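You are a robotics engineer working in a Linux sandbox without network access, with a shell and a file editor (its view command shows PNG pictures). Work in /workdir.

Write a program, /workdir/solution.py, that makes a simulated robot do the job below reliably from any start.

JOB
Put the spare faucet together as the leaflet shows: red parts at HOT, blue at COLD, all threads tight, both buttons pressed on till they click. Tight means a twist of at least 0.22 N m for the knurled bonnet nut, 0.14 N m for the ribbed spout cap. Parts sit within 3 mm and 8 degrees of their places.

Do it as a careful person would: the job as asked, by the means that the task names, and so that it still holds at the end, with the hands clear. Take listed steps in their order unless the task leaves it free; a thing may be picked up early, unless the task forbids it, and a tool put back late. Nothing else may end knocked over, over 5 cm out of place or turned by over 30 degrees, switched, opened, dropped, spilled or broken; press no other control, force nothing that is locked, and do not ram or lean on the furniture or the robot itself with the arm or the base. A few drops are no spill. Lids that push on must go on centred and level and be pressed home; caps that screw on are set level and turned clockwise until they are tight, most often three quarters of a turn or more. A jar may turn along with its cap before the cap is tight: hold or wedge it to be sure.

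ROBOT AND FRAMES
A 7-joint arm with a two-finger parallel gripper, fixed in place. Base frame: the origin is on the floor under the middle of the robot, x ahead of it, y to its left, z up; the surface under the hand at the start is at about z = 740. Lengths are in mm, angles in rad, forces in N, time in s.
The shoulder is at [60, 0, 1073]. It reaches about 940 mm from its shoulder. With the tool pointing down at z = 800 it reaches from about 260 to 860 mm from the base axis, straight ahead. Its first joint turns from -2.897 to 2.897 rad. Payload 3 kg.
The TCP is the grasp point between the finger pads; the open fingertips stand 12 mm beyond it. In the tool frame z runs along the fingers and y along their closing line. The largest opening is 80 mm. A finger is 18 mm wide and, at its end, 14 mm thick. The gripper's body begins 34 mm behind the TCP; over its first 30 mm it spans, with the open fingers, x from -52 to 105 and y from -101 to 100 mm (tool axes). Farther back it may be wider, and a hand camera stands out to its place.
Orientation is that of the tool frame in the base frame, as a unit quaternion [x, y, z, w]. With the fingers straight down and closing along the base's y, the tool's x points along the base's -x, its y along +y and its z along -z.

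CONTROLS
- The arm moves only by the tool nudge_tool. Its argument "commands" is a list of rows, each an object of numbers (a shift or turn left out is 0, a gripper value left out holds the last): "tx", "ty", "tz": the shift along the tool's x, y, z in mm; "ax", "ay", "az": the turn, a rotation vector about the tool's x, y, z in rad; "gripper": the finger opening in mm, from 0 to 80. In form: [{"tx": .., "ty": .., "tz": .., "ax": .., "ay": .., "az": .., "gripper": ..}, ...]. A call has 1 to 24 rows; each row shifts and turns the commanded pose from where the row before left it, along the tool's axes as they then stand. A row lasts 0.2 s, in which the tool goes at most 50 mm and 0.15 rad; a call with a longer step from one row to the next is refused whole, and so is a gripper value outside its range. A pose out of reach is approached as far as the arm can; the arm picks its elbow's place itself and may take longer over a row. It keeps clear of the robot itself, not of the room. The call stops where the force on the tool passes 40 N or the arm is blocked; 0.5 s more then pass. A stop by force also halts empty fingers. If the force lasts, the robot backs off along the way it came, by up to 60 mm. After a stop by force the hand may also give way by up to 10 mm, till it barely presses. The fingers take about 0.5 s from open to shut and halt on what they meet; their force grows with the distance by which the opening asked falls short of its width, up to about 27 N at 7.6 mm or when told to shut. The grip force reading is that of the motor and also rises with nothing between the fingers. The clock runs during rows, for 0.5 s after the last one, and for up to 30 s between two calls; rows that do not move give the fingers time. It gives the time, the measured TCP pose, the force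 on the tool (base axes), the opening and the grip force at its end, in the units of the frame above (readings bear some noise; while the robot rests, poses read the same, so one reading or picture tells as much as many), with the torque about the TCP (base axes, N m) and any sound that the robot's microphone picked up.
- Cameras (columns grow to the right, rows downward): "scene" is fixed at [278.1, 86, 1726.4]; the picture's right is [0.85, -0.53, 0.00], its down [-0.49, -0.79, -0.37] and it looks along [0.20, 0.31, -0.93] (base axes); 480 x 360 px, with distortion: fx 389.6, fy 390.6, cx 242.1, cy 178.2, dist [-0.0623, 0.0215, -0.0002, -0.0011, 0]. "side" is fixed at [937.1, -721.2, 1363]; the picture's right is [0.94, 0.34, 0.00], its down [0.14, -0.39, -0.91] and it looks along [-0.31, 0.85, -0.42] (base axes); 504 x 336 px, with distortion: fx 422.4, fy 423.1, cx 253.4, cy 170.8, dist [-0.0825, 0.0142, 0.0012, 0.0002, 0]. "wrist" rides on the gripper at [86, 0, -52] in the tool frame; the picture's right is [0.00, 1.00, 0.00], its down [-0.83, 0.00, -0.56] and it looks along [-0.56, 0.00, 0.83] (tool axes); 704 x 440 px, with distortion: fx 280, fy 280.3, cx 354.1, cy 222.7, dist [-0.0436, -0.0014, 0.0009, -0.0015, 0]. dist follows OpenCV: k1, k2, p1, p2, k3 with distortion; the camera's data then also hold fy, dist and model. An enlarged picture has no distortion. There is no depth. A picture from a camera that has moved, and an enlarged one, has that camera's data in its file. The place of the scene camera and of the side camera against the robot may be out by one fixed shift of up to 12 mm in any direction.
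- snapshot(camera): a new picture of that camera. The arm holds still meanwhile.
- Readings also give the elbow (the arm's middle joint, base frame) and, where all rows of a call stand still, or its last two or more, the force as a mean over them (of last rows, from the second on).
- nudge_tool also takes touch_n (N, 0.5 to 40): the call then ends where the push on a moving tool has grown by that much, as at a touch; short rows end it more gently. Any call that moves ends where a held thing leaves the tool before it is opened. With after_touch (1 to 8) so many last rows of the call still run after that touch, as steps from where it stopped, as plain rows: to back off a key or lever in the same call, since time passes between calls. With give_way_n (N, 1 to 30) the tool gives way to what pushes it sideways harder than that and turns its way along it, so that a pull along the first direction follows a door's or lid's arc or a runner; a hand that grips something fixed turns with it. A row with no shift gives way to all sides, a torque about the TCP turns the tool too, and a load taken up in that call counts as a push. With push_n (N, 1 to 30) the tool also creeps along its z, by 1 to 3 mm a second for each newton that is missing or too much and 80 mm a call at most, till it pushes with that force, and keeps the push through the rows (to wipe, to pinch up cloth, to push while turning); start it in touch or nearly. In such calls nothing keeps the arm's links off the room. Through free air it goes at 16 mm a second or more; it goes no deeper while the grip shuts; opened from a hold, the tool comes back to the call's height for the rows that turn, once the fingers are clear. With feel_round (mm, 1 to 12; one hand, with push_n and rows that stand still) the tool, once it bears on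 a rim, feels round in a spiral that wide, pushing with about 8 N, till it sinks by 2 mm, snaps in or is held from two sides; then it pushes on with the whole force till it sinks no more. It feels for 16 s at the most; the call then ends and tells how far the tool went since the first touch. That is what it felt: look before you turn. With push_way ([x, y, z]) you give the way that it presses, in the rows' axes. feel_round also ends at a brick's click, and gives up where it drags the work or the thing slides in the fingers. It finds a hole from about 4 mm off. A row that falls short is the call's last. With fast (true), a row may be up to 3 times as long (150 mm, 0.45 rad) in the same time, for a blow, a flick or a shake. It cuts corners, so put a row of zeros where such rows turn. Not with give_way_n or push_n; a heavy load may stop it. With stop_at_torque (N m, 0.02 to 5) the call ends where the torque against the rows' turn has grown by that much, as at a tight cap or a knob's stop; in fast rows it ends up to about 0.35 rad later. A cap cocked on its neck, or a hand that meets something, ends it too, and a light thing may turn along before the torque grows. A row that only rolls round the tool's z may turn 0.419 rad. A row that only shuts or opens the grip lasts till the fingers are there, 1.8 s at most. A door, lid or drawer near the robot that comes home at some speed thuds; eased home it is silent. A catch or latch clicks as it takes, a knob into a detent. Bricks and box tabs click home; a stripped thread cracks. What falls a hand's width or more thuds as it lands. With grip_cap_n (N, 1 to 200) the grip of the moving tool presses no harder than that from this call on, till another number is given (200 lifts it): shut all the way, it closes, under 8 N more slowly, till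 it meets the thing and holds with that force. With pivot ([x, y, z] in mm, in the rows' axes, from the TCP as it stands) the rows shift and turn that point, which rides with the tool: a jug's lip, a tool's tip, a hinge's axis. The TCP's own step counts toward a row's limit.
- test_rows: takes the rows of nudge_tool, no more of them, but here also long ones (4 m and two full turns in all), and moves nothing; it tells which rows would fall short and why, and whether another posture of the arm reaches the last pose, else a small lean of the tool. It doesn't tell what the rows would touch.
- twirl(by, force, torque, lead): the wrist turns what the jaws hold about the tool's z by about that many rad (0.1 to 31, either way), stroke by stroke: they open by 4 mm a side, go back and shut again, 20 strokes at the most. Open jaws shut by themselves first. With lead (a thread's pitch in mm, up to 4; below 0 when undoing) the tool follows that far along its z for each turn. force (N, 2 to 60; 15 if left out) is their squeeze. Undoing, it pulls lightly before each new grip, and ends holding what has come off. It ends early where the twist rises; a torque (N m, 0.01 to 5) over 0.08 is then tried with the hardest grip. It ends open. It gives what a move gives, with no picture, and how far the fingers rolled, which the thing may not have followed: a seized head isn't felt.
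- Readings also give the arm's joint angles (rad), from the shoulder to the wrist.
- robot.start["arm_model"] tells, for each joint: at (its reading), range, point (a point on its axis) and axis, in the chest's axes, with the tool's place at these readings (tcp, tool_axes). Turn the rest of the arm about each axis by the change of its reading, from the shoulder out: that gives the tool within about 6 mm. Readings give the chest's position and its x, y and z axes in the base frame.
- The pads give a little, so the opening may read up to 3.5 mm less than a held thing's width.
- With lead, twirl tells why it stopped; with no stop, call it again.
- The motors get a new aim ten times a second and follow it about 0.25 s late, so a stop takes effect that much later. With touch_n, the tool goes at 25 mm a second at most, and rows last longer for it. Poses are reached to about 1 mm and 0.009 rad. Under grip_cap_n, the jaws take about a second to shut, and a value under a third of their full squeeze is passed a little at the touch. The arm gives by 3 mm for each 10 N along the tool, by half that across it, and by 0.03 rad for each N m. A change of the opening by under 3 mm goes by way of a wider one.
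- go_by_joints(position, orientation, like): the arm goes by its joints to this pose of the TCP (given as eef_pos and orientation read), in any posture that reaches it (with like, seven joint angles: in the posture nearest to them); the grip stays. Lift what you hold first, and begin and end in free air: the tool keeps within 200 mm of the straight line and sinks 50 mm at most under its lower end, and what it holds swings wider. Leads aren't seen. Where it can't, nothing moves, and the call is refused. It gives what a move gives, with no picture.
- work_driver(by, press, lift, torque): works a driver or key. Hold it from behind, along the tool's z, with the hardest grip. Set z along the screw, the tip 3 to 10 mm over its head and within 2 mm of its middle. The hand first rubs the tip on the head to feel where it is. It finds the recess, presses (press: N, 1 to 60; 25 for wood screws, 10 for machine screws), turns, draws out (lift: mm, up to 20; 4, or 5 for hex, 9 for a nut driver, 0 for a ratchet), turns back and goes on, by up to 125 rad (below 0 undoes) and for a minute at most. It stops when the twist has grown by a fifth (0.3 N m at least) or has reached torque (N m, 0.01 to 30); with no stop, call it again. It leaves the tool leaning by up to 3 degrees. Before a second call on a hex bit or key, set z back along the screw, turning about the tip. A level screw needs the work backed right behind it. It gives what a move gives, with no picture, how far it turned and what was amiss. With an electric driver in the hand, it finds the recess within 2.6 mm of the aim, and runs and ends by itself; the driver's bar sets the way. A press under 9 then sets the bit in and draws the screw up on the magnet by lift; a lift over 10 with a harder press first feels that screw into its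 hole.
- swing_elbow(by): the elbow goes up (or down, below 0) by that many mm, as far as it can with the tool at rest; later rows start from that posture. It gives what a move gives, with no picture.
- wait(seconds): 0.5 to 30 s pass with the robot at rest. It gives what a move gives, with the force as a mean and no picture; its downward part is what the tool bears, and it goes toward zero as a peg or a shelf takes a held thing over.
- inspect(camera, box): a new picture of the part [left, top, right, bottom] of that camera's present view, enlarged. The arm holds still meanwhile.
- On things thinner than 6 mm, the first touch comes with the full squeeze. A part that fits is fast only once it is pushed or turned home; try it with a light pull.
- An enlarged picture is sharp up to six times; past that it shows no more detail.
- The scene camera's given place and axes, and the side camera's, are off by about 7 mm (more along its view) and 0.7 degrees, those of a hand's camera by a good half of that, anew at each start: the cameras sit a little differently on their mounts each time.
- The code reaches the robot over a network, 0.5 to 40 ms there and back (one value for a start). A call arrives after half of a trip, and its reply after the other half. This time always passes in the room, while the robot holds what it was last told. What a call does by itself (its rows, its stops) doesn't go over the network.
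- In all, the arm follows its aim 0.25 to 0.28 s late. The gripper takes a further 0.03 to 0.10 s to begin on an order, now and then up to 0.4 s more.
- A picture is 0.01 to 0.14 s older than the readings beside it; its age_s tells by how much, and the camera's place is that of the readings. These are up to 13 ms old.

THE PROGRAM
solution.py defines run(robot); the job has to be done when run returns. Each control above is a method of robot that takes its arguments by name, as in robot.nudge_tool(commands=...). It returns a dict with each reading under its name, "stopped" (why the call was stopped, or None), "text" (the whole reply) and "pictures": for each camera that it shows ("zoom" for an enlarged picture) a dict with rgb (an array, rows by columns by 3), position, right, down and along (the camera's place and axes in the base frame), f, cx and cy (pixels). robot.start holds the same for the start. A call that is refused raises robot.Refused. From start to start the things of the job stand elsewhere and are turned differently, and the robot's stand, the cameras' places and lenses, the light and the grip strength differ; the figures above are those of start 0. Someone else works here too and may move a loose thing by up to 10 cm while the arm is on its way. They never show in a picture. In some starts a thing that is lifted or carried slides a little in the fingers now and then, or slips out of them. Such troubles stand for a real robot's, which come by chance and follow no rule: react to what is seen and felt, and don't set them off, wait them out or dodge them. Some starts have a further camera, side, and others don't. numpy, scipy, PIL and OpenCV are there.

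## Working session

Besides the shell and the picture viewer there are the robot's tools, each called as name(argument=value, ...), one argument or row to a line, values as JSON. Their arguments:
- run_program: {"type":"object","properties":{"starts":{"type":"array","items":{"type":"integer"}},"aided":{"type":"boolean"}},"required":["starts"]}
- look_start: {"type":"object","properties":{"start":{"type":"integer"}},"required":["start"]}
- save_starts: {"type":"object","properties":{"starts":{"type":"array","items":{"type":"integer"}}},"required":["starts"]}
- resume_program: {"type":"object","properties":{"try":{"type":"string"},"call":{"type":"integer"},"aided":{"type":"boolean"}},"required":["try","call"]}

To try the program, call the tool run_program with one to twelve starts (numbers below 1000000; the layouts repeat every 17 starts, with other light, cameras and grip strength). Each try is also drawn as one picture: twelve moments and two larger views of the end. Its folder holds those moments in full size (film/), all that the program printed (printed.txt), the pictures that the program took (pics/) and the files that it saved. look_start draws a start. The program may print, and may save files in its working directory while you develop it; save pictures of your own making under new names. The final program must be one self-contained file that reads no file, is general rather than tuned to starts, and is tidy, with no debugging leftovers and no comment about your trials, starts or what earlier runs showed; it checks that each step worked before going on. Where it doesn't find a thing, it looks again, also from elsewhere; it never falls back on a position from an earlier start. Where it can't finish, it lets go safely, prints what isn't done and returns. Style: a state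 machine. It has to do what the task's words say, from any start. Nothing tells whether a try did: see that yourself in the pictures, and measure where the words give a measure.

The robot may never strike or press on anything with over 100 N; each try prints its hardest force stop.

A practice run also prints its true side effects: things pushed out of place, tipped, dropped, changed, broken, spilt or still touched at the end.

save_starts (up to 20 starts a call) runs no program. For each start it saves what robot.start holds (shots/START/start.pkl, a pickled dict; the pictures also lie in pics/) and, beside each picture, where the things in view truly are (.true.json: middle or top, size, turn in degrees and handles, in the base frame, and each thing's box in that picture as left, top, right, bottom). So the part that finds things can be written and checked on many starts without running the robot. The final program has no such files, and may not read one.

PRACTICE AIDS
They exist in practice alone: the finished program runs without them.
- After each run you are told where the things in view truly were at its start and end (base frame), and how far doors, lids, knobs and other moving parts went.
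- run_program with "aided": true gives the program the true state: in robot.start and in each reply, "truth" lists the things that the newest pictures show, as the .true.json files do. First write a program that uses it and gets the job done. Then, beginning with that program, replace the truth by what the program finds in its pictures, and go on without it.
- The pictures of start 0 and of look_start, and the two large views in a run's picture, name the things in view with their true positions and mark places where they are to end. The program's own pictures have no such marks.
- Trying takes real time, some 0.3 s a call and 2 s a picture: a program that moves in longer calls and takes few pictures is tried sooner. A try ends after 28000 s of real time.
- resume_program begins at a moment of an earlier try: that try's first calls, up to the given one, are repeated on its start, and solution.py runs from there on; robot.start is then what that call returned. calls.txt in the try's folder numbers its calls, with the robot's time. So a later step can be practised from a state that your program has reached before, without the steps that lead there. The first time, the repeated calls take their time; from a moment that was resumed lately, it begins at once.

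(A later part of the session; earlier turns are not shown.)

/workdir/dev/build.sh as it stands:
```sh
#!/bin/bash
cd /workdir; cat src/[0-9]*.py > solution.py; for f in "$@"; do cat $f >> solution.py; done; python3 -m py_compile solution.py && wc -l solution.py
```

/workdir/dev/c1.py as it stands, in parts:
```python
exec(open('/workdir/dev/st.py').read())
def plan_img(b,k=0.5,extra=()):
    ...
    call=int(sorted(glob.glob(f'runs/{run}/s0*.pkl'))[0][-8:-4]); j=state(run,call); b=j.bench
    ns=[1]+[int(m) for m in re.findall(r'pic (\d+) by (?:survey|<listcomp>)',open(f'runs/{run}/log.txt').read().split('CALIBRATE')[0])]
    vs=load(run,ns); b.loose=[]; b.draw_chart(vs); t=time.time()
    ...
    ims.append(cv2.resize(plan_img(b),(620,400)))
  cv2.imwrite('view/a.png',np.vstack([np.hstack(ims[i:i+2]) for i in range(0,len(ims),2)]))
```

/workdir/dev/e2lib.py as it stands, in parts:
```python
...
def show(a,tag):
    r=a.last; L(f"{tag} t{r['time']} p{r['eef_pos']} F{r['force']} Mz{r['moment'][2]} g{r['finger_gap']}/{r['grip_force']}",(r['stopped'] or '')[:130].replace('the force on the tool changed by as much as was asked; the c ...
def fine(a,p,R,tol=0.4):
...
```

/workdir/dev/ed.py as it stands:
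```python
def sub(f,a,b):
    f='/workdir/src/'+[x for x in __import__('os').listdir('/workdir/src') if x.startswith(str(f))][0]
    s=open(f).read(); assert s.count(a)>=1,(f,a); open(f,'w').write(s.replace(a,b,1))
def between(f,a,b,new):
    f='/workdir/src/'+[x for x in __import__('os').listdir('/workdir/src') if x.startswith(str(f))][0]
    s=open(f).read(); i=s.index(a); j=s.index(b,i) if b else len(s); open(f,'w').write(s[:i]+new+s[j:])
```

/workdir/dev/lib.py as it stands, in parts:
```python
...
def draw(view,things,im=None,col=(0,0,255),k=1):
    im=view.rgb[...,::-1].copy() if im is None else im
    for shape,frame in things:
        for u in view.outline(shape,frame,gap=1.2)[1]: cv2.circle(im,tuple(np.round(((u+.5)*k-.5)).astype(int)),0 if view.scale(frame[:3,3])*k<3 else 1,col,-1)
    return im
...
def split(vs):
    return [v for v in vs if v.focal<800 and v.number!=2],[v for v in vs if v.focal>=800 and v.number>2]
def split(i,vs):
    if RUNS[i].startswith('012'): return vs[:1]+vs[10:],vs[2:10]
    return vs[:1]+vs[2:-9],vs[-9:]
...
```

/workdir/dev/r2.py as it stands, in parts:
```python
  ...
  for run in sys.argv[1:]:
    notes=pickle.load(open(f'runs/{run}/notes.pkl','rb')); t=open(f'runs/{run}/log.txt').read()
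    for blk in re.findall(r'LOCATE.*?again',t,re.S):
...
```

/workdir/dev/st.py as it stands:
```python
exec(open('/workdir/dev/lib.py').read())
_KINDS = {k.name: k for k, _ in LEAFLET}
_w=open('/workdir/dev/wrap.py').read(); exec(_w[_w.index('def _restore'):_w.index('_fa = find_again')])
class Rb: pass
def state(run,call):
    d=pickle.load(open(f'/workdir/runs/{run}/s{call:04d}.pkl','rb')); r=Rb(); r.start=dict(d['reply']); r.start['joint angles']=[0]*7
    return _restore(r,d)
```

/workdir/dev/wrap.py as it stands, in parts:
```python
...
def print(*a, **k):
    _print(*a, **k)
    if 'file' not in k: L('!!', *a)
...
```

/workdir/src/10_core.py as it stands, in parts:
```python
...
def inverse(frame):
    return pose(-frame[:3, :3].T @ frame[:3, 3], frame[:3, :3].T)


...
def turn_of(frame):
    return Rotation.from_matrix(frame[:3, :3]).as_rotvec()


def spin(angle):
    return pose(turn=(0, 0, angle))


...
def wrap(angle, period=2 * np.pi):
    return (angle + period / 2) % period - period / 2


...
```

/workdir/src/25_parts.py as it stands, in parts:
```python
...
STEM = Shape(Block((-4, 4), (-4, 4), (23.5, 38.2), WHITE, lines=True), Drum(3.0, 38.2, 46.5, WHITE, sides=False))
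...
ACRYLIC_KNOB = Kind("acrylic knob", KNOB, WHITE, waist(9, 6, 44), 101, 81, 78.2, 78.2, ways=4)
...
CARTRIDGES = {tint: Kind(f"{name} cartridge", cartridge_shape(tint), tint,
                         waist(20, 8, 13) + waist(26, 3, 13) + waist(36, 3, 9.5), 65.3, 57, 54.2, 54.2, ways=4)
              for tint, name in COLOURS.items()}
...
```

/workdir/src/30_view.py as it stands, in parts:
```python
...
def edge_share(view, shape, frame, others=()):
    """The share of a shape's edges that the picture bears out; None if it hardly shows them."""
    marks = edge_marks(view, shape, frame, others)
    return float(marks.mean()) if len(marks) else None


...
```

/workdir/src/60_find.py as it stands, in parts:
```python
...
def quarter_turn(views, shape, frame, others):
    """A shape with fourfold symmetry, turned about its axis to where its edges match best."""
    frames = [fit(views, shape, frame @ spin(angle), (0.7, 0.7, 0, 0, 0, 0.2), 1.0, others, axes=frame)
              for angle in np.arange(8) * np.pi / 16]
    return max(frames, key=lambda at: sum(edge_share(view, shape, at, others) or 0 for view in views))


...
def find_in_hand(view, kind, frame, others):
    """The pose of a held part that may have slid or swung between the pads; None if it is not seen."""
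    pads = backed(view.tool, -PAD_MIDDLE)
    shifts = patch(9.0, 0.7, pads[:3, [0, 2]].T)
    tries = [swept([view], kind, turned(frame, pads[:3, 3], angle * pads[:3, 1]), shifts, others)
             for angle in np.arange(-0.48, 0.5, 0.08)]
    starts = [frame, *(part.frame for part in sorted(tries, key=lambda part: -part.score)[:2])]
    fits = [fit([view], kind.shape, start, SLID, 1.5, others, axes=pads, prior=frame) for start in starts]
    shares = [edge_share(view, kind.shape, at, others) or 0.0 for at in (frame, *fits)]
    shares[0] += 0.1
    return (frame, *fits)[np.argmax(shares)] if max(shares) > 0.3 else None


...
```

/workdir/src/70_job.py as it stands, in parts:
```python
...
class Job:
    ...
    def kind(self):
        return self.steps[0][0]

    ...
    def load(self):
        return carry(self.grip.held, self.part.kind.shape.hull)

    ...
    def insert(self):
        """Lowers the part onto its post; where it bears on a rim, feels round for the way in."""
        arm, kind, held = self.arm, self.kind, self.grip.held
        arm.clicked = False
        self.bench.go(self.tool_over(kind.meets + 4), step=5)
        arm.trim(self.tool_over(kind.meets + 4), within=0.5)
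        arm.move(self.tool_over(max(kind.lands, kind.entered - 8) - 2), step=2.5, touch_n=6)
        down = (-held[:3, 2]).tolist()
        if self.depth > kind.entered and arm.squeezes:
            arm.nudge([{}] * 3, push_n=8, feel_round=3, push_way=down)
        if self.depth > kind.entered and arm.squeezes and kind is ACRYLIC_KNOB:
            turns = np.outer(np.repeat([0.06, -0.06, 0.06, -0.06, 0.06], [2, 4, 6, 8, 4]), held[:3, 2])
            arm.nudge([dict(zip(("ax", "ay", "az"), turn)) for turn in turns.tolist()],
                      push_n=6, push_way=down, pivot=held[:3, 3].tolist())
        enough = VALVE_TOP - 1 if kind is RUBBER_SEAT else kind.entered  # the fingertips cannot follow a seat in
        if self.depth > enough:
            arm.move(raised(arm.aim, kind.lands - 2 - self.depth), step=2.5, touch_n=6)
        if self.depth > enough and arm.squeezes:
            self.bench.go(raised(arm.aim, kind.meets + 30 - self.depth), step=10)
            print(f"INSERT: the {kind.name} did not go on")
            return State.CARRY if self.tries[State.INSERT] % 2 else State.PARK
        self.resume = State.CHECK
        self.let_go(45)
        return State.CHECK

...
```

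run_program(
  starts=[14,9,105,109,112,113],
  aided=true,
)

```text
start 14: the program ran to its end; ended at 1516 s after 916 calls; force stops 0; side effects: none; picture: runs/031_start14/film.png
truly, at the start (base frame, mm): rubber seat middle [183.0, 756.0, 745.0], turned 178.0 degrees; red cartridge middle [556.0, 396.0, 763.0], turned 17.0 degrees; chrome bell middle [333.0, 723.0, 757.0], turned -131.0 degrees; acrylic knob middle [281.0, 488.0, 751.0], turned 48.0 degrees; rubber seat middle [166.0, 551.0, 745.0], turned 32.0 degrees; blue cartridge middle [265.0, 553.0, 763.0], turned 105.0 degrees; chrome bell middle [269.0, 350.0, 757.0], turned -116.0 degrees; acrylic knob middle [374.0, 306.0, 751.0], turned 117.0 degrees; brass diverter middle [-55.0, 605.0, 755.0], turned -107.0 degrees; nylon ring middle [147.0, 374.0, 744.0], turned -41.0 degrees; swing spout middle [40.0, 520.0, 761.0], turned -132.0 degrees; knurled bonnet nut middle [5.0, 696.0, 747.0], turned -78.0 degrees; red button middle [113.0, 703.0, 747.0], turned 121.0 degrees; knurled bonnet nut middle [322.0, 230.0, 747.0], turned -46.0 degrees; blue button middle [385.0, 442.0, 747.0], turned 2.0 degrees; ribbed spout cap middle [429.0, 613.0, 751.0], turned 145.0 degrees
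truly, at the end (base frame, mm): red cartridge middle [249.0, 683.0, 817.0], turned -132.0 degrees; chrome bell middle [394.0, 540.0, 801.0], turned -144.0 degrees; acrylic knob middle [250.0, 683.0, 829.0], turned 47.0 degrees; rubber seat middle [250.0, 684.0, 789.0], turned 56.0 degrees; blue cartridge middle [394.0, 540.0, 817.0], turned 134.0 degrees; chrome bell middle [249.0, 684.0, 801.0], turned -100.0 degrees; acrylic knob middle [394.0, 541.0, 829.0], turned 134.0 degrees; brass diverter middle [322.0, 612.0, 823.0], turned -137.0 degrees; nylon ring middle [321.0, 612.0, 789.0], turned -56.0 degrees; swing spout middle [269.0, 560.0, 824.0], turned -46.0 degrees; knurled bonnet nut middle [394.0, 540.0, 806.0], turned -121.0 degrees; red button middle [249.0, 683.0, 841.0], turned 106.0 degrees; knurled bonnet nut middle [250.0, 683.0, 806.0], turned -28.0 degrees; blue button middle [394.0, 540.0, 842.0], turned 2.0 degrees; ribbed spout cap middle [322.0, 612.0, 836.0], turned 147.0 degrees; wooden spout rest middle [181.0, 470.0, 760.0], turned 45.0 degrees
flip acrylic knob
flipped 2
flip red cartridge
flipped 1
The faucet is put together.
real 1156s cpu 255s pics 238 MB 383

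start 9: the program ran to its end; ended at 1126 s after 686 calls; force stops 0; side effects: none; picture: runs/031_start9/film.png
truly, at the start (base frame, mm): rubber seat middle [371.0, 284.0, 745.0], turned 98.0 degrees; red cartridge middle [523.0, -1.0, 763.0], turned 118.0 degrees; chrome bell middle [529.0, 426.0, 757.0], turned 86.0 degrees; acrylic knob middle [487.0, 333.0, 751.0], turned 116.0 degrees; rubber seat middle [670.0, 123.0, 745.0], turned 44.0 degrees; blue cartridge middle [695.0, 422.0, 763.0], turned 103.0 degrees; chrome bell middle [668.0, -140.0, 757.0], turned 96.0 degrees; acrylic knob middle [714.0, -66.0, 751.0], turned -20.0 degrees; brass diverter middle [522.0, 188.0, 755.0], turned -152.0 degrees; nylon ring middle [351.0, 150.0, 744.0], turned -153.0 degrees; swing spout middle [328.0, 215.0, 762.0], turned -16.0 degrees; knurled bonnet nut middle [705.0, 180.0, 747.0], turned -65.0 degrees; red button middle [345.0, 387.0, 747.0], turned 168.0 degrees; knurled bonnet nut middle [708.0, 38.0, 747.0], turned 93.0 degrees; blue button middle [413.0, -96.0, 747.0], turned -106.0 degrees; ribbed spout cap middle [430.0, -17.0, 751.0], turned 172.0 degrees
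truly, at the end (base frame, mm): rubber seat middle [610.0, 54.0, 789.0], turned 67.0 degrees; red cartridge middle [610.0, 257.0, 817.0], turned -175.0 degrees; chrome bell middle [610.0, 257.0, 801.0], turned 55.0 degrees; acrylic knob middle [610.0, 257.0, 829.0], turned 95.0 degrees; rubber seat middle [610.0, 256.0, 789.0], turned 60.0 degrees; blue cartridge middle [610.0, 54.0, 817.0], turned 93.0 degrees; chrome bell middle [610.0, 54.0, 801.0], turned 108.0 degrees; acrylic knob middle [621.0, -55.0, 751.0], turned 25.0 degrees; brass diverter middle [522.0, 188.0, 755.0], turned -152.0 degrees; nylon ring middle [351.0, 150.0, 744.0], turned -153.0 degrees; swing spout middle [399.0, 345.0, 761.0], turned -61.0 degrees; knurled bonnet nut middle [610.0, 54.0, 806.0], turned -97.0 degrees; red button middle [345.0, 387.0, 747.0], turned 168.0 degrees; knurled bonnet nut middle [610.0, 257.0, 806.0], turned 100.0 degrees; blue button middle [413.0, -96.0, 747.0], turned -106.0 degrees; ribbed spout cap middle [430.0, -17.0, 751.0], turned 172.0 degrees
stem skewed
stem skewed
INSERT: the acrylic knob did not go on
INSERT: the acrylic knob did not go on
INSERT: the acrylic knob did not go on
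INSERT: the acrylic knob did not go on
INSERT: the acrylic knob did not go on
INSERT: the acrylic knob did not go on
INSERT: the acrylic knob did not go on
INSERT: the acrylic knob did not go on
Not done: acrylic knob on the COLD post; red button on the HOT post; blue button on the COLD post; diverter on the middle post; nylon ring on the middle post; spout on the middle post; spout cap on the middle post
real 884s cpu 142s pics 178 MB 387

start 105: the program ran to its end; ended at 988 s after 650 calls; force stops 1, the hardest at 40 N; side effects: none; picture: runs/031_start105/film.png
truly, at the start (base frame, mm): rubber seat middle [573.0, -27.0, 745.0], turned -180.0 degrees; red cartridge middle [297.0, -313.0, 763.0], turned 169.0 degrees; chrome bell middle [690.0, -213.0, 757.0], turned 34.0 degrees; acrylic knob middle [777.0, -123.0, 751.0], turned 65.0 degrees; rubber seat middle [315.0, -401.0, 745.0], turned -48.0 degrees; blue cartridge middle [596.0, 130.0, 763.0], turned 172.0 degrees; chrome bell middle [488.0, -417.0, 757.0], turned 114.0 degrees; acrylic knob middle [351.0, -212.0, 751.0], turned 34.0 degrees; brass diverter middle [751.0, -17.0, 755.0], turned -139.0 degrees; nylon ring middle [484.0, -164.0, 744.0], turned 18.0 degrees; swing spout middle [458.0, 28.0, 761.0], turned 111.0 degrees; knurled bonnet nut middle [330.0, -92.0, 747.0], turned -105.0 degrees; red button middle [715.0, -48.0, 747.0], turned 42.0 degrees; knurled bonnet nut middle [508.0, -77.0, 747.0], turned -133.0 degrees; blue button middle [433.0, -246.0, 747.0], turned -45.0 degrees; ribbed spout cap middle [617.0, -70.0, 751.0], turned -29.0 degrees
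truly, at the end (base frame, mm): rubber seat middle [504.0, -287.0, 789.0], turned 148.0 degrees; red cartridge middle [648.0, -144.0, 817.0], turned -132.0 degrees; chrome bell middle [648.0, -144.0, 801.0], turned 33.0 degrees; acrylic knob middle [504.0, -288.0, 829.0], turned 53.0 degrees; rubber seat middle [648.0, -144.0, 789.0], turned -2.0 degrees; blue cartridge middle [504.0, -287.0, 817.0], turned 142.0 degrees; chrome bell middle [505.0, -287.0, 801.0], turned 129.0 degrees; acrylic knob middle [648.0, -144.0, 829.0], turned 48.0 degrees; brass diverter middle [576.0, -215.0, 823.0], turned -153.0 degrees; nylon ring middle [577.0, -216.0, 789.0], turned 2.0 degrees; swing spout middle [524.0, -164.0, 824.0], turned -135.0 degrees; knurled bonnet nut middle [504.0, -288.0, 806.0], turned -132.0 degrees; red button middle [648.0, -144.0, 841.0], turned 28.0 degrees; knurled bonnet nut middle [648.0, -144.0, 806.0], turned -145.0 degrees; blue button middle [504.0, -287.0, 842.0], turned -45.0 degrees; ribbed spout cap middle [576.0, -216.0, 836.0], turned -44.0 degrees
The faucet is put together.
real 780s cpu 129s pics 153 MB 367

start 109: the program ran to its end; ended at 1019 s after 673 calls; force stops 0; side effects: none; picture: runs/031_start109/film.png
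truly, at the start (base frame, mm): rubber seat middle [177.0, 699.0, 745.0], turned -62.0 degrees; red cartridge middle [206.0, 380.0, 763.0], turned 58.0 degrees; chrome bell middle [139.0, 782.0, 757.0], turned -128.0 degrees; acrylic knob middle [253.0, 573.0, 751.0], turned -49.0 degrees; rubber seat middle [418.0, 439.0, 745.0], turned 52.0 degrees; blue cartridge middle [-19.0, 630.0, 763.0], turned 35.0 degrees; chrome bell middle [500.0, 411.0, 757.0], turned 28.0 degrees; acrylic knob middle [548.0, 518.0, 751.0], turned 177.0 degrees; brass diverter middle [335.0, 473.0, 755.0], turned -93.0 degrees; nylon ring middle [55.0, 592.0, 744.0], turned 163.0 degrees; swing spout middle [234.0, 493.0, 783.0], turned 47.0 degrees; knurled bonnet nut middle [137.0, 474.0, 747.0], turned -125.0 degrees; red button middle [115.0, 555.0, 747.0], turned -136.0 degrees; knurled bonnet nut middle [497.0, 575.0, 747.0], turned 88.0 degrees; blue button middle [371.0, 405.0, 747.0], turned -124.0 degrees; ribbed spout cap middle [460.0, 635.0, 751.0], turned 65.0 degrees
truly, at the end (base frame, mm): rubber seat middle [393.0, 611.0, 789.0], turned -73.0 degrees; red cartridge middle [250.0, 754.0, 817.0], turned 47.0 degrees; chrome bell middle [394.0, 610.0, 801.0], turned -142.0 degrees; acrylic knob middle [250.0, 754.0, 829.0], turned -43.0 degrees; rubber seat middle [250.0, 754.0, 789.0], turned 75.0 degrees; blue cartridge middle [394.0, 610.0, 817.0], turned -50.0 degrees; chrome bell middle [250.0, 755.0, 801.0], turned 59.0 degrees; acrylic knob middle [394.0, 611.0, 829.0], turned -140.0 degrees; brass diverter middle [322.0, 682.0, 823.0], turned -76.0 degrees; nylon ring middle [322.0, 682.0, 789.0], turned 133.0 degrees; swing spout middle [270.0, 630.0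, 824.0], turned -44.0 degrees; knurled bonnet nut middle [394.0, 611.0, 806.0], turned -153.0 degrees; red button middle [250.0, 754.0, 841.0], turned -151.0 degrees; knurled bonnet nut middle [250.0, 754.0, 806.0], turned 94.0 degrees; blue button middle [394.0, 610.0, 841.0], turned -109.0 degrees; ribbed spout cap middle [322.0, 682.0, 836.0], turned 80.0 degrees
The faucet is put together.
real 784s cpu 118s pics 160 MB 370

start 112: the program ran to its end; ended at 1075 s after 699 calls; force stops 0; side effects: none; picture: runs/031_start112/film.png
truly, at the start (base frame, mm): rubber seat middle [453.0, 534.0, 745.0], turned -19.0 degrees; red cartridge middle [407.0, 344.0, 763.0], turned 34.0 degrees; chrome bell middle [234.0, 678.0, 757.0], turned -158.0 degrees; acrylic knob middle [66.0, 372.0, 751.0], turned -69.0 degrees; rubber seat middle [166.0, 291.0, 745.0], turned -49.0 degrees; blue cartridge middle [6.0, 487.0, 763.0], turned -41.0 degrees; chrome bell middle [640.0, 364.0, 757.0], turned -135.0 degrees; acrylic knob middle [207.0, 245.0, 751.0], turned 38.0 degrees; brass diverter middle [363.0, 306.0, 755.0], turned 98.0 degrees; nylon ring middle [548.0, 399.0, 744.0], turned 11.0 degrees; swing spout middle [218.0, 376.0, 761.0], turned 125.0 degrees; knurled bonnet nut middle [138.0, 549.0, 747.0], turned 142.0 degrees; red button middle [190.0, 494.0, 747.0], turned 107.0 degrees; knurled bonnet nut middle [333.0, 202.0, 747.0], turned -85.0 degrees; blue button middle [477.0, 286.0, 747.0], turned 179.0 degrees; ribbed spout cap middle [82.0, 518.0, 751.0], turned 32.0 degrees
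truly, at the end (base frame, mm): red cartridge middle [286.0, 578.0, 817.0], turned 135.0 degrees; chrome bell middle [286.0, 578.0, 801.0], turned -172.0 degrees; acrylic knob middle [429.0, 434.0, 829.0], turned -133.0 degrees; blue cartridge middle [429.0, 434.0, 817.0], turned -130.0 degrees; chrome bell middle [428.0, 434.0, 801.0], turned -120.0 degrees; acrylic knob middle [286.0, 578.0, 829.0], turned 44.0 degrees; brass diverter middle [357.0, 506.0, 823.0], turned 113.0 degrees; nylon ring middle [357.0, 505.0, 789.0], turned 56.0 degrees; swing spout middle [305.0, 453.0, 824.0], turned -45.0 degrees; knurled bonnet nut middle [429.0, 434.0, 806.0], turned 103.0 degrees; red button middle [286.0, 578.0, 841.0], turned 107.0 degrees; knurled bonnet nut middle [285.0, 577.0, 806.0], turned -64.0 degrees; blue button middle [429.0, 434.0, 841.0], turned -166.0 degrees; ribbed spout cap middle [357.0, 506.0, 836.0], turned 3.0 degrees; wooden spout rest middle [216.0, 363.0, 760.0], turned 45.0 degrees; spare faucet leaflet middle [478.0, 694.0, 873.0], turned -44.0 degrees
The faucet is put together.
real 808s cpu 144s pics 174 MB 378

start 113: the program ran to its end; ended at 1234 s after 779 calls; force stops 0; side effects: none; picture: runs/031_start113/film.png
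truly, at the start (base frame, mm): rubber seat middle [71.0, 617.0, 745.0], turned -55.0 degrees; red cartridge middle [243.0, 364.0, 763.0], turned 149.0 degrees; chrome bell middle [313.0, 826.0, 757.0], turned 31.0 degrees; acrylic knob middle [214.0, 780.0, 751.0], turned -176.0 degrees; rubber seat middle [604.0, 381.0, 745.0], turned 26.0 degrees; blue cartridge middle [46.0, 572.0, 763.0], turned 75.0 degrees; chrome bell middle [424.0, 215.0, 757.0], turned -67.0 degrees; acrylic knob middle [525.0, 457.0, 751.0], turned 4.0 degrees; brass diverter middle [427.0, 409.0, 755.0], turned -85.0 degrees; nylon ring middle [171.0, 457.0, 744.0], turned -140.0 degrees; swing spout middle [168.0, 595.0, 754.0], turned -157.0 degrees; knurled bonnet nut middle [451.0, 694.0, 747.0], turned 106.0 degrees; red button middle [98.0, 651.0, 747.0], turned 103.0 degrees; knurled bonnet nut middle [309.0, 408.0, 747.0], turned -93.0 degrees; blue button middle [639.0, 449.0, 747.0], turned 137.0 degrees; ribbed spout cap middle [505.0, 345.0, 751.0], turned 142.0 degrees
truly, at the end (base frame, mm): red cartridge middle [320.0, 684.0, 817.0], turned 138.0 degrees; chrome bell middle [464.0, 540.0, 801.0], turned 123.0 degrees; acrylic knob middle [464.0, 539.0, 829.0], turned 133.0 degrees; rubber seat middle [320.0, 683.0, 789.0], turned 56.0 degrees; blue cartridge middle [464.0, 540.0, 817.0], turned 43.0 degrees; chrome bell middle [321.0, 684.0, 801.0], turned -21.0 degrees; acrylic knob middle [320.0, 684.0, 829.0], turned 48.0 degrees; brass diverter middle [392.0, 612.0, 823.0], turned -71.0 degrees; nylon ring middle [393.0, 612.0, 789.0], turned -153.0 degrees; swing spout middle [340.0, 559.0, 824.0], turned -45.0 degrees; knurled bonnet nut middle [321.0, 683.0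, 806.0], turned 111.0 degrees; red button middle [320.0, 684.0, 841.0], turned 88.0 degrees; knurled bonnet nut middle [464.0, 540.0, 806.0], turned -102.0 degrees; blue button middle [464.0, 539.0, 842.0], turned 153.0 degrees; ribbed spout cap middle [392.0, 612.0, 836.0], turned 173.0 degrees; wooden spout rest middle [268.0, 539.0, 760.0], turned 46.0 degrees
The faucet is put together.
real 945s cpu 179s pics 201 MB 376
```

```bash
cd /workdir; python3 - <<'E'
import re,glob
w=lambda a:(a+45)%90-45
for f in sorted(glob.glob('runs/03[01]*/log.txt')):
    st=None; out=[]; by=None
    for l in open(f):
        if re.match(r'[A-Z_]+ ',l): st=l.split()[0]
        m=re.match(r'  body .* yaw([-\d.]+)',l)
        if m: by=float(m[1])
        m=re.match(r"  => part ([a-z ]+) \[.* yaw([-\d.]+) .*'yaw': ([-\d.]+)",l)
        if m and ('cartridge' in m[1] or 'knob' in m[1]):
            if st=='LOCATE': loc=round(w(float(m[3])-float(m[2])))
            if st=='CHECK': out.append(f"{m[1][-4:]} loc{loc} on{w(float(m[3])-by):.0f}")
        m=re.match(r'  => stems (.*)',l)
        if m and '-1:' in l: out.append('stems '+str([round(w(float(x)-by)) for x in re.findall(r'\(([-\d.]+)\)',l)]))
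    print(f[5:-8],'; '.join(out))
E
python3 - <<'E'
import cv2,glob
print(glob.glob('/workdir/view/*leaf*')+glob.glob('/workdir/pics/*')[:5])
E
```

```text
030_start101 idge loc0 on-1; idge loc0 on-0; stems [-2, -1]; knob loc0 on-2; knob loc0 on-1
030_start102 idge loc0 on0; idge loc0 on-2; stems [0, -2]; knob loc0 on0; knob loc0 on-2
030_start103 idge loc-1 on-1; idge loc0 on0; stems [-1, 0]; knob loc0 on-1; knob loc0 on0
030_start106 idge loc1 on2; idge loc0 on8; stems [-1, 8]; knob loc-1 on-2; knob loc0 on7
030_start14 
030_start6 idge loc0 on0; idge loc0 on0; stems [-2, 0]; knob loc0 on-2; knob loc0 on0
031_start105 idge loc-1 on3; idge loc3 on7; stems [3, 6]; knob loc0 on3; knob loc0 on6
031_start109 idge loc1 on1; idge loc-5 on-5; stems [2, -5]; knob loc0 on2; knob loc0 on-6
031_start112 idge loc0 on0; idge loc4 on5; stems [-1, 2]; knob loc0 on-1; knob loc0 on2
031_start113 idge loc0 on3; idge loc0 on0; stems [2, -2]; knob loc0 on2; knob loc0 on-2
031_start14 idge loc0 on0; idge loc0 on-1; stems [2, -1]; knob loc0 on3; knob loc0 on-1
031_start9 idge loc1 on5; idge loc2 on3; stems [15, 3]; knob loc0 on5
[]
```

```bash
cd /workdir; cat > dev/t4.py <<'E'
exec(open('/workdir/dev/st.py').read()); import re
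w=lambda a:(a+45)%90-45; ims=[]
for f in sorted(glob.glob('runs/03[01]*/log.txt')):
    run=f[5:-8]; notes=pickle.load(open(f'runs/{run}/notes.pkl','rb')); st=None; out=[]
    for l in open(f):
        if re.match(r'[A-Z_]+ ',l): st=l.split()[0]; kind=l
        m=re.match(r'  body .* yaw([-\d.]+)',l)
        if m: by=float(m[1])
        m=re.match(r'  pic (\d+)',l)
        if m and st=='CARRY': n=int(m[1])
        m=re.match(r"  => part ([a-z ]+) \[.* yaw([-\d.]+) .*'yaw': ([-\d.]+)",l)
        if m and 'cartridge' in m[1] and st=='CHECK':
            v=load(run,[n])[0]; fr=notes[n][1]; q=quarter_turn([v],STEM,fr,())
            out.append((round(w(np.degrees(turn_of(inverse(fr)@q)[2])),1), round(edge_share(v,STEM,q) or 0,2), round(w(float(m[3])-by))))
            ims.append(cv2.resize(draw(v,[(STEM,q)]),(400,250)))
    print(run,out)
cv2.imwrite('view/a.png',np.hstack(ims[5:8]))
E
python3 dev/t4.py | sed 's/np.float64//g'
```

```text
030_start101 [((-0.8), 0.92, -1), ((-0.3), 0.9, 0)]
030_start102 [((-4.0), 0.67, 0), ((-4.1), 0.77, -2)]
030_start103 [((-1.2), 0.9, -1), ((-0.1), 0.91, 0)]
030_start106 [((1.2), 0.77, 2), ((7.2), 0.92, 8)]
030_start14 []
030_start6 [((1.0), 0.7, 0), ((-0.7), 0.84, 0)]
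031_start105 [((-1.1), 0.86, 3), ((6.8), 0.79, 7)]
031_start109 [((3.2), 0.85, 1), ((-2.4), 0.81, -5)]
031_start112 [((-1.4), 0.86, 0), ((4.0), 0.94, 5)]
031_start113 [((-0.3), 0.93, 3), ((-1.0), 0.93, 0)]
031_start14 [((6.1), 0.63, 0), ((0.0), 0.89, -1)]
031_start9 [((0.9), 0.91, 5), ((2.1), 0.83, 3)]
```

View /workdir/view/a.png

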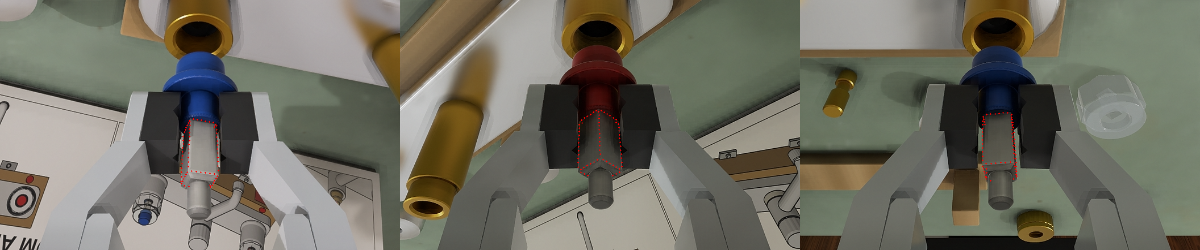

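```bash
cd /workdir; cat > /tmp/e.py <<'E'
exec(open('/workdir/dev/ed.py').read())
sub('60','''    return (frame, *fits)[np.argmax(shares)] if max(shares) > 0.3 else None
''','''    frame = (frame, *fits)[np.argmax(shares)]
    if kind in CARTRIDGES.values():
        stem = quarter_turn([view], STEM, frame, others)
        if (edge_share(view, STEM, stem, others) or 0) > 0.78:
            frame = frame @ spin(wrap(4 * turn_of(inverse(frame) @ stem)[2]) / 4)
    return frame if max(shares) > 0.3 else None
''')
sub('70','''            print(f"INSERT: the {kind.name} did not go on")
''','''            print(f"INSERT: the {kind.name} did not go on")
            if kind is ACRYLIC_KNOB:
                self.stems[self.steps[0][1]] += np.pi / 6
''')
E
python3 /tmp/e.py; sed -i 's/^_PLANS = .*/_PLANS = {}/' dev/flip.py; dev/build.sh dev/wrap.py dev/flip.py; rm -rf runs/0[23]*/pics
```

```text
2538 solution.py
```

run_program(
  starts=[111,104,107,110,115,117],
  aided=true,
)

```text
start 111: the program ran to its end; ended at 1206 s after 779 calls; force stops 1, the hardest at 40 N; side effects: none; picture: runs/032_start111/film.png
truly, at the start (base frame, mm): rubber seat middle [371.0, 284.0, 745.0], turned 98.0 degrees; red cartridge middle [523.0, -1.0, 763.0], turned 118.0 degrees; chrome bell middle [529.0, 426.0, 757.0], turned 86.0 degrees; acrylic knob middle [487.0, 333.0, 751.0], turned 116.0 degrees; rubber seat middle [670.0, 123.0, 745.0], turned 44.0 degrees; blue cartridge middle [695.0, 422.0, 763.0], turned 103.0 degrees; chrome bell middle [668.0, -140.0, 757.0], turned 96.0 degrees; acrylic knob middle [714.0, -66.0, 751.0], turned -20.0 degrees; brass diverter middle [522.0, 188.0, 755.0], turned -152.0 degrees; nylon ring middle [351.0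, 150.0, 744.0], turned -153.0 degrees; swing spout middle [328.0, 215.0, 762.0], turned -16.0 degrees; knurled bonnet nut middle [705.0, 180.0, 747.0], turned -65.0 degrees; red button middle [345.0, 387.0, 747.0], turned 168.0 degrees; knurled bonnet nut middle [708.0, 38.0, 747.0], turned 93.0 degrees; blue button middle [413.0, -96.0, 747.0], turned -106.0 degrees; ribbed spout cap middle [430.0, -17.0, 751.0], turned 172.0 degrees
truly, at the end (base frame, mm): rubber seat middle [610.0, 54.0, 789.0], turned 68.0 degrees; red cartridge middle [610.0, 257.0, 817.0], turned 176.0 degrees; chrome bell middle [609.0, 53.0, 801.0], turned 54.0 degrees; acrylic knob middle [610.0, 54.0, 829.0], turned 93.0 degrees; blue cartridge middle [610.0, 54.0, 817.0], turned 92.0 degrees; chrome bell middle [610.0, 256.0, 801.0], turned 141.0 degrees; acrylic knob middle [610.0, 257.0, 829.0], turned -4.0 degrees; brass diverter middle [610.0, 155.0, 823.0], turned -156.0 degrees; nylon ring middle [610.0, 155.0, 789.0], turned 176.0 degrees; swing spout middle [536.0, 155.0, 824.0], turned -90.0 degrees; knurled bonnet nut middle [610.0, 257.0, 806.0], turned -67.0 degrees; red button middle [610.0, 257.0, 841.0], turned 137.0 degrees; knurled bonnet nut middle [610.0, 54.0, 806.0], turned 83.0 degrees; blue button middle [610.0, 54.0, 841.0], turned -90.0 degrees; ribbed spout cap middle [610.0, 155.0, 836.0], turned -173.0 degrees; wooden spout rest middle [410.0, 154.0, 760.0], turned 0.0 degrees
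stem skewed
stem skewed
INSERT: the acrylic knob did not go on
INSERT: the nylon ring did not go on
The faucet is put together.
real 967s cpu 138s pics 191 MB 379

start 104: the program ran to its end; ended at 983 s after 693 calls; force stops 1, the hardest at 40 N; side effects: none; picture: runs/032_start104/film.png
truly, at the start (base frame, mm): rubber seat middle [286.0, 323.0, 745.0], turned 61.0 degrees; red cartridge middle [480.0, 3.0, 763.0], turned -1.0 degrees; chrome bell middle [730.0, 579.0, 757.0], turned 117.0 degrees; acrylic knob middle [484.0, 580.0, 751.0], turned 58.0 degrees; rubber seat middle [684.0, 208.0, 745.0], turned 107.0 degrees; blue cartridge middle [673.0, 409.0, 763.0], turned 20.0 degrees; chrome bell middle [527.0, 61.0, 757.0], turned -74.0 degrees; acrylic knob middle [327.0, 16.0, 751.0], turned 28.0 degrees; brass diverter middle [293.0, 251.0, 755.0], turned -15.0 degrees; nylon ring middle [315.0, 549.0, 744.0], turned -67.0 degrees; swing spout middle [344.0, 481.0, 761.0], turned -98.0 degrees; knurled bonnet nut middle [291.0, 198.0, 747.0], turned 70.0 degrees; red button middle [652.0, 549.0, 747.0], turned -77.0 degrees; knurled bonnet nut middle [434.0, 223.0, 747.0], turned -139.0 degrees; blue button middle [463.0, 113.0, 747.0], turned 172.0 degrees; ribbed spout cap middle [378.0, 154.0, 751.0], turned 175.0 degrees
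truly, at the end (base frame, mm): rubber seat middle [560.0, 203.0, 789.0], turned 31.0 degrees; red cartridge middle [560.0, 406.0, 817.0], turned 90.0 degrees; chrome bell middle [560.0, 204.0, 801.0], turned 177.0 degrees; acrylic knob middle [560.0, 406.0, 829.0], turned -1.0 degrees; rubber seat middle [560.0, 406.0, 789.0], turned 122.0 degrees; blue cartridge middle [560.0, 203.0, 817.0], turned 0.0 degrees; chrome bell middle [560.0, 407.0, 801.0], turned -45.0 degrees; acrylic knob middle [560.0, 203.0, 829.0], turned -2.0 degrees; brass diverter middle [560.0, 305.0, 823.0], turned -31.0 degrees; nylon ring middle [560.0, 305.0, 789.0], turned -98.0 degrees; swing spout middle [486.0, 305.0, 824.0], turned -90.0 degrees; knurled bonnet nut middle [560.0, 203.0, 806.0], turned 44.0 degrees; red button middle [560.0, 406.0, 842.0], turned -77.0 degrees; knurled bonnet nut middle [560.0, 407.0, 806.0], turned -135.0 degrees; blue button middle [560.0, 203.0, 842.0], turned 174.0 degrees; ribbed spout cap middle [560.0, 305.0, 836.0], turned 175.0 degrees
GRASP: the fingers met something beside the chrome bell
The faucet is put together.
real 801s cpu 109s pics 168 MB 375

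start 107: the program ran to its end; ended at 1044 s after 690 calls; force stops 0; side effects: none; picture: runs/032_start107/film.png
truly, at the start (base frame, mm): rubber seat middle [453.0, 414.0, 745.0], turned 84.0 degrees; red cartridge middle [319.0, 32.0, 763.0], turned 175.0 degrees; chrome bell middle [629.0, 442.0, 757.0], turned -86.0 degrees; acrylic knob middle [528.0, 261.0, 751.0], turned 130.0 degrees; rubber seat middle [355.0, 237.0, 745.0], turned -26.0 degrees; blue cartridge middle [348.0, 540.0, 763.0], turned 25.0 degrees; chrome bell middle [706.0, -5.0, 757.0], turned -38.0 degrees; acrylic knob middle [557.0, -33.0, 751.0], turned 126.0 degrees; brass diverter middle [550.0, 86.0, 755.0], turned 25.0 degrees; nylon ring middle [706.0, 348.0, 744.0], turned 90.0 degrees; swing spout middle [699.0, 169.0, 761.0], turned -6.0 degrees; knurled bonnet nut middle [487.0, 465.0, 747.0], turned -76.0 degrees; red button middle [374.0, 421.0, 747.0], turned -97.0 degrees; knurled bonnet nut middle [493.0, 129.0, 747.0], turned -43.0 degrees; blue button middle [467.0, 43.0, 747.0], turned -151.0 degrees; ribbed spout cap middle [469.0, 344.0, 751.0], turned 177.0 degrees
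truly, at the end (base frame, mm): rubber seat middle [610.0, 154.0, 789.0], turned 60.0 degrees; red cartridge middle [610.0, 357.0, 817.0], turned -180.0 degrees; chrome bell middle [611.0, 357.0, 801.0], turned -85.0 degrees; acrylic knob middle [610.0, 357.0, 829.0], turned 179.0 degrees; rubber seat middle [610.0, 357.0, 789.0], turned -26.0 degrees; blue cartridge middle [610.0, 154.0, 817.0], turned 3.0 degrees; chrome bell middle [610.0, 153.0, 801.0], turned -23.0 degrees; acrylic knob middle [610.0, 153.0, 829.0], turned -177.0 degrees; brass diverter middle [610.0, 255.0, 823.0], turned 41.0 degrees; nylon ring middle [610.0, 255.0, 789.0], turned 89.0 degrees; swing spout middle [536.0, 255.0, 824.0], turned -90.0 degrees; knurled bonnet nut middle [610.0, 357.0, 806.0], turned -103.0 degrees; red button middle [610.0, 357.0, 842.0], turned -111.0 degrees; knurled bonnet nut middle [610.0, 154.0, 806.0], turned -52.0 degrees; blue button middle [610.0, 154.0, 841.0], turned -136.0 degrees; ribbed spout cap middle [610.0, 255.0, 836.0], turned 162.0 degrees
The faucet is put together.
real 836s cpu 126s pics 166 MB 388

start 110: the program ran to its end; ended at 1100 s after 718 calls; force stops 0; side effects: none; picture: runs/032_start110/film.png
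truly, at the start (base frame, mm): rubber seat middle [422.0, 410.0, 745.0], turned -89.0 degrees; red cartridge middle [543.0, 41.0, 763.0], turned -104.0 degrees; chrome bell middle [778.0, 234.0, 757.0], turned 174.0 degrees; acrylic knob middle [593.0, 305.0, 751.0], turned 62.0 degrees; rubber seat middle [591.0, 385.0, 745.0], turned -105.0 degrees; blue cartridge middle [798.0, 374.0, 763.0], turned -27.0 degrees; chrome bell middle [608.0, 19.0, 757.0], turned -55.0 degrees; acrylic knob middle [521.0, 98.0, 751.0], turned -101.0 degrees; brass diverter middle [596.0, 245.0, 755.0], turned 49.0 degrees; nylon ring middle [415.0, 473.0, 744.0], turned 37.0 degrees; swing spout middle [432.0, 302.0, 761.0], turned 166.0 degrees; knurled bonnet nut middle [599.0, 457.0, 747.0], turned 82.0 degrees; red button middle [545.0, 405.0, 747.0], turned 8.0 degrees; knurled bonnet nut middle [794.0, 169.0, 747.0], turned -116.0 degrees; blue button middle [421.0, 59.0, 747.0], turned -3.0 degrees; ribbed spout cap middle [797.0, 297.0, 751.0], turned 83.0 degrees
truly, at the end (base frame, mm): rubber seat middle [710.0, 356.0, 789.0], turned -105.0 degrees; red cartridge middle [710.0, 357.0, 817.0], turned -90.0 degrees; chrome bell middle [709.0, 357.0, 801.0], turned -171.0 degrees; acrylic knob middle [710.0, 153.0, 829.0], turned 90.0 degrees; rubber seat middle [710.0, 154.0, 789.0], turned -127.0 degrees; chrome bell middle [710.0, 153.0, 801.0], turned -41.0 degrees; acrylic knob middle [710.0, 357.0, 829.0], turned -90.0 degrees; brass diverter middle [710.0, 255.0, 823.0], turned 46.0 degrees; nylon ring middle [710.0, 256.0, 789.0], turned 7.0 degrees; swing spout middle [636.0, 255.0, 824.0], turned -90.0 degrees; knurled bonnet nut middle [710.0, 357.0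, 806.0], turned 56.0 degrees; red button middle [710.0, 357.0, 841.0], turned -8.0 degrees; knurled bonnet nut middle [710.0, 154.0, 806.0], turned -130.0 degrees; blue button middle [710.0, 154.0, 842.0], turned -4.0 degrees; ribbed spout cap middle [710.0, 255.0, 836.0], turned 83.0 degrees; wooden spout rest middle [510.0, 254.0, 760.0], turned 0.0 degrees
The faucet is put together.
real 896s cpu 121s pics 175 MB 366

start 115: the program ran to its end; ended at 996 s after 665 calls; force stops 0; side effects: none; picture: runs/032_start115/film.png
truly, at the start (base frame, mm): rubber seat middle [297.0, -332.0, 745.0], turned 113.0 degrees; red cartridge middle [-25.0, -463.0, 763.0], turned -53.0 degrees; chrome bell middle [432.0, -384.0, 757.0], turned 49.0 degrees; acrylic knob middle [557.0, -372.0, 751.0], turned -56.0 degrees; rubber seat middle [4.0, -806.0, 745.0], turned -134.0 degrees; blue cartridge middle [497.0, -582.0, 763.0], turned 154.0 degrees; chrome bell middle [49.0, -633.0, 757.0], turned 151.0 degrees; acrylic knob middle [-59.0, -584.0, 751.0], turned 178.0 degrees; brass diverter middle [79.0, -472.0, 755.0], turned 104.0 degrees; nylon ring middle [435.0, -529.0, 744.0], turned 110.0 degrees; swing spout middle [-6.0, -349.0, 761.0], turned -128.0 degrees; knurled bonnet nut middle [133.0, -483.0, 747.0], turned 137.0 degrees; red button middle [439.0, -683.0, 747.0], turned 133.0 degrees; knurled bonnet nut middle [176.0, -346.0, 747.0], turned -150.0 degrees; blue button middle [-5.0, -535.0, 747.0], turned 152.0 degrees; ribbed spout cap middle [509.0, -469.0, 751.0], turned -41.0 degrees
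truly, at the end (base frame, mm): rubber seat middle [356.0, -610.0, 789.0], turned 97.0 degrees; red cartridge middle [357.0, -610.0, 817.0], turned 0.0 degrees; chrome bell middle [154.0, -610.0, 801.0], turned 18.0 degrees; acrylic knob middle [357.0, -610.0, 829.0], turned -91.0 degrees; rubber seat middle [153.0, -610.0, 789.0], turned -120.0 degrees; blue cartridge middle [153.0, -610.0, 817.0], turned 95.0 degrees; chrome bell middle [356.0, -610.0, 801.0], turned 180.0 degrees; acrylic knob middle [153.0, -610.0, 829.0], turned -174.0 degrees; brass diverter middle [255.0, -610.0, 823.0], turned 118.0 degrees; nylon ring middle [255.0, -610.0, 789.0], turned 81.0 degrees; swing spout middle [255.0, -536.0, 824.0], turned -180.0 degrees; knurled bonnet nut middle [153.0, -610.0, 806.0], turned 126.0 degrees; red button middle [357.0, -610.0, 842.0], turned 133.0 degrees; knurled bonnet nut middle [357.0, -610.0, 806.0], turned -163.0 degrees; blue button middle [153.0, -610.0, 842.0], turned 167.0 degrees; ribbed spout cap middle [255.0, -610.0, 836.0], turned -71.0 degrees
The faucet is put together.
real 800s cpu 114s pics 163 MB 384

start 117: the program ran to its end; ended at 1117 s after 751 calls; force stops 1, the hardest at 40 N; side effects: none; picture: runs/032_start117/film.png
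truly, at the start (base frame, mm): rubber seat middle [604.0, 425.0, 745.0], turned -109.0 degrees; red cartridge middle [603.0, 60.0, 763.0], turned -122.0 degrees; chrome bell middle [781.0, 355.0, 757.0], turned 72.0 degrees; acrylic knob middle [530.0, 333.0, 751.0], turned 178.0 degrees; rubber seat middle [451.0, 163.0, 745.0], turned 123.0 degrees; blue cartridge middle [639.0, 363.0, 763.0], turned -49.0 degrees; chrome bell middle [790.0, -154.0, 757.0], turned 11.0 degrees; acrylic knob middle [688.0, -35.0, 751.0], turned 70.0 degrees; brass diverter middle [560.0, 19.0, 755.0], turned 151.0 degrees; nylon ring middle [444.0, -157.0, 744.0], turned 135.0 degrees; swing spout middle [490.0, 230.0, 771.0], turned -99.0 degrees; knurled bonnet nut middle [582.0, 147.0, 747.0], turned 129.0 degrees; red button middle [813.0, 424.0, 747.0], turned 46.0 degrees; knurled bonnet nut middle [579.0, -90.0, 747.0], turned -69.0 degrees; blue button middle [461.0, -12.0, 747.0], turned 90.0 degrees; ribbed spout cap middle [795.0, 102.0, 751.0], turned -165.0 degrees
truly, at the end (base frame, mm): red cartridge middle [710.0, 257.0, 817.0], turned -88.0 degrees; chrome bell middle [710.0, 256.0, 801.0], turned 57.0 degrees; acrylic knob middle [709.0, 53.0, 829.0], turned 179.0 degrees; rubber seat middle [710.0, 256.0, 789.0], turned 126.0 degrees; blue cartridge middle [710.0, 53.0, 817.0], turned -91.0 degrees; chrome bell middle [710.0, 53.0, 801.0], turned 26.0 degrees; acrylic knob middle [710.0, 257.0, 829.0], turned 94.0 degrees; brass diverter middle [710.0, 155.0, 823.0], turned 167.0 degrees; nylon ring middle [710.0, 155.0, 789.0], turned 164.0 degrees; swing spout middle [636.0, 155.0, 824.0], turned -90.0 degrees; knurled bonnet nut middle [710.0, 53.0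, 806.0], turned 103.0 degrees; red button middle [710.0, 257.0, 841.0], turned 30.0 degrees; knurled bonnet nut middle [710.0, 257.0, 806.0], turned -48.0 degrees; blue button middle [710.0, 53.0, 841.0], turned 90.0 degrees; ribbed spout cap middle [710.0, 155.0, 836.0], turned -164.0 degrees; wooden spout rest middle [510.0, 154.0, 760.0], turned 0.0 degrees
The faucet is put together.
real 965s cpu 147s pics 190 MB 386
```

```bash
cd /workdir; c(){ grep -v "pic \|stock" | sed 's/j3.*lean/l/; s/  */ /g; s/Mz[^ ]* //; s/the force on the tool//' | cut -c1-160; }; n=$(grep -n "ring did not go on" runs/032_start111/log.txt | head -1 | cut -d: -f1); sed -n "$((n-11)),$((n+14))p" runs/032_start111/log.txt | c; echo; n=$(grep -n "fingers met" runs/032_start104/log.txt | head -1 | cut -d: -f1); sed -n "$((n-12)),$((n+1))p" runs/032_start104/log.txt | c; echo; grep -h -B1 "passed its limit" runs/032_start1*/log.txt runs/031_start105/log.txt | c
```

```text
 t1009 n2 p[610.1, 155.2, 864.2] e[-0.02 0.14 0.24] l0.01 F[-0.8, 0.3, -0.3] g33.4/23.9 
 inhand [0. 0. 0.] [0. 0. 0.] 0.75 -> 0.75
 => held [-0.49 -0.02 13.51] [ 0.01 0. -1. ] 48 
INSERT nylon ring call647
 t1010 n2 p[610.5, 156.2, 855.8] e[ 0.38 1.14 -0.16] l0.01 F[0.1, -0.1, 0.4] g33.4/23.9 
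 t1011 n1 p[609.9, 155.1, 855.9] e[-0.22 0.04 -0.06] l0.01 F[0.0, -0.2, -1.2] g33.4/23.5 
 t1013 n23 {'touch_n': 6} p[611.6, 154.5, 835.9] e[ 1.48 -0.56 35.94] l0.01 F[0.4, -0.3, 0.0] g33.1/23.8 stopped in row 10:  changed by as much as was ask
 t1018 n3 {'push_n': 8, 'feel_round': 3} p[611.3, 154.3, 831.3] e[-0.3 -0.2 -4.6] l0.01 F[-0.8, -0.4, 0.0] g33.1/23.6 stopped in row 3: it sank and bears again,
 t1019 n15 {'touch_n': 6} p[611.3, 154.3, 831.4] e[ 0. -0. 35.44] l0.01 F[-0.2, 0.3, 0.8] g33.1/23.9 stopped in row 2:  changed by as much as was aske
 t1021 n6 p[611.9, 154.5, 881.1] e[ 0.6 0.2 -0.86] l0.01 F[0.2, -0.3, -0.8] g33.1/23.8 
!! INSERT: the nylon ring did not go on
CARRY nylon ring call653
 t1022 n2 p[609.9, 155.4, 881.5] e[-0.22 0.34 -0.46] l0.01 F[-1.1, -1.0, -0.3] g33.1/23.7 
 t1023 n2 p[610.0, 155.1, 863.8] e[-0.12 0.04 -0.16] l0.01 F[0.2, 0.9, -0.6] g33.1/23.8 
 inhand [-2.33 0.06 -0.28] [-0. -0.27 -0. ] 0.31 -> 0.77
 => held [-2.82 0.04 13.23] [ 0.28 0. -0.96] 48 
CARRY nylon ring call656
 t1024 n4 p[609.9, 157.7, 881.7] e[ 0.75 1.74 -0.24] l0.27 F[-0.3, 0.4, -0.1] g33.1/24.2 
 t1026 n2 p[609.0, 157.1, 863.7] e[-0.15 1.14 -0.24] l0.28 F[0.8, 0.2, 0.3] g33.1/23.9 
 inhand [0. 0. 0.] [0. 0. 0.] 0.78 -> 0.78
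 => held [-2.82 0.04 13.23] [ 0.28 0. -0.96] 48 
INSERT nylon ring call659
 t1027 n2 p[608.7, 157.3, 856.4] e[-0.45 1.34 0.46] l0.28 F[-0.4, 0.7, -0.1] g33.1/23.9 

 again chrome bell [-0.19 0.43 0. ] 0.63
 => part chrome bell [686.96 575.97 740.44] yaw-0.5 tilt0.0 h0.0 score 0.63 TRUE d[-0.04 -0.03 -0.91] {'size': [48.0, 48.0, 33.0], 'yaw': 117.0, 'tilt': 0, 'foo
PLAN chrome bell call349
 => held [14.03 0. 28.89] [-0.54 0. -0.84] 59 parks
APPROACH chrome bell call349
 t526 n8 p[664.3, 542.3, 830.4] e[-1.59 2.14 -0.88] l0.56 F[-0.1, -0.1, -0.7] g59.2/0.0 
 t527 n4 p[678.2, 559.2, 797.6] e[ 0.97 -0.23 1.21] l0.57 F[0.7, 0.8, 0.5] g59.2/0.0 
GRASP chrome bell call352
 t528 n1 p[677.3, 558.5, 796.9] e[ 0.41 -0.36 -0.09] l0.58 F[-0.9, -0.4, 0.1] g59.2/0.1 
 t530 n8 {'touch_n': 5} p[684.0, 569.3, 774.8] e[-1.05 -3.42 2.9 ] l0.57 F[-0.9, 0.8, -0.1] g59.2/0.1 stopped in row 8:  changed by as much as was aske
!! GRASP: the fingers met something beside the chrome bell
RECOVER chrome bell call354

 t166 n2 p[560.6, 203.0, 828.8] e[0.3 0. 0.4] l0.00 F[0.0, 0.1, 0.0] g15.8/29.0 
 t167 n7 {'touch_n': 6} p[559.8, 202.9, 818.3] e[-0.5 -0.1 6.7] l0.01 F[-0.5, -0.3, 0.5] g15.8/28.6 stopped in row 6:  passed its limit at 40 N (the 
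--
 t978 n1 p[610.1, 154.5, 868.8] e[ 0.51 -0.76 0.91] l0.00 F[0.0, 0.6, -0.6] g10.8/24.2 
 t981 n12 {'touch_n': 6} p[609.4, 155.1, 844.4] e[-0.19 -0.16 5.01] l0.00 F[1.3, -0.2, 0.3] g10.9/23.6 stopped in row 12:  passed its limit at 40 N (the
--
 t194 n7 {'touch_n': 6} p[709.0, 51.0, 822.4] e[ 0.2 -0.12 12.07] l0.29 F[0.0, -0.5, 0.7] g15.8/39.0 stopped in row 5:  changed by as much as was aske
 t196 n3 {'push_n': 8, 'feel_round': 3} p[707.9, 50.6, 820.5] e[-1.1 -0.4 -1.9] l0.29 F[-0.9, 0.8, 2.3] g15.8/39.1 stopped in row 3:  passed its limit at 40 N (
--
 t173 n7 {'touch_n': 6} p[504.7, -289.1, 821.5] e[ 0.18 -0.85 11.68] l0.00 F[-0.9, 0.6, 1.4] g15.8/35.3 stopped in row 5:  changed by as much as was aske
 t176 n3 {'push_n': 8, 'feel_round': 3} p[504.0, -287.6, 818.4] e[-0.7 1.5 -3.1] l0.00 F[-2.1, 0.3, 3.0] g15.8/36.7 stopped in row 3:  passed its limit at 40 N 
```

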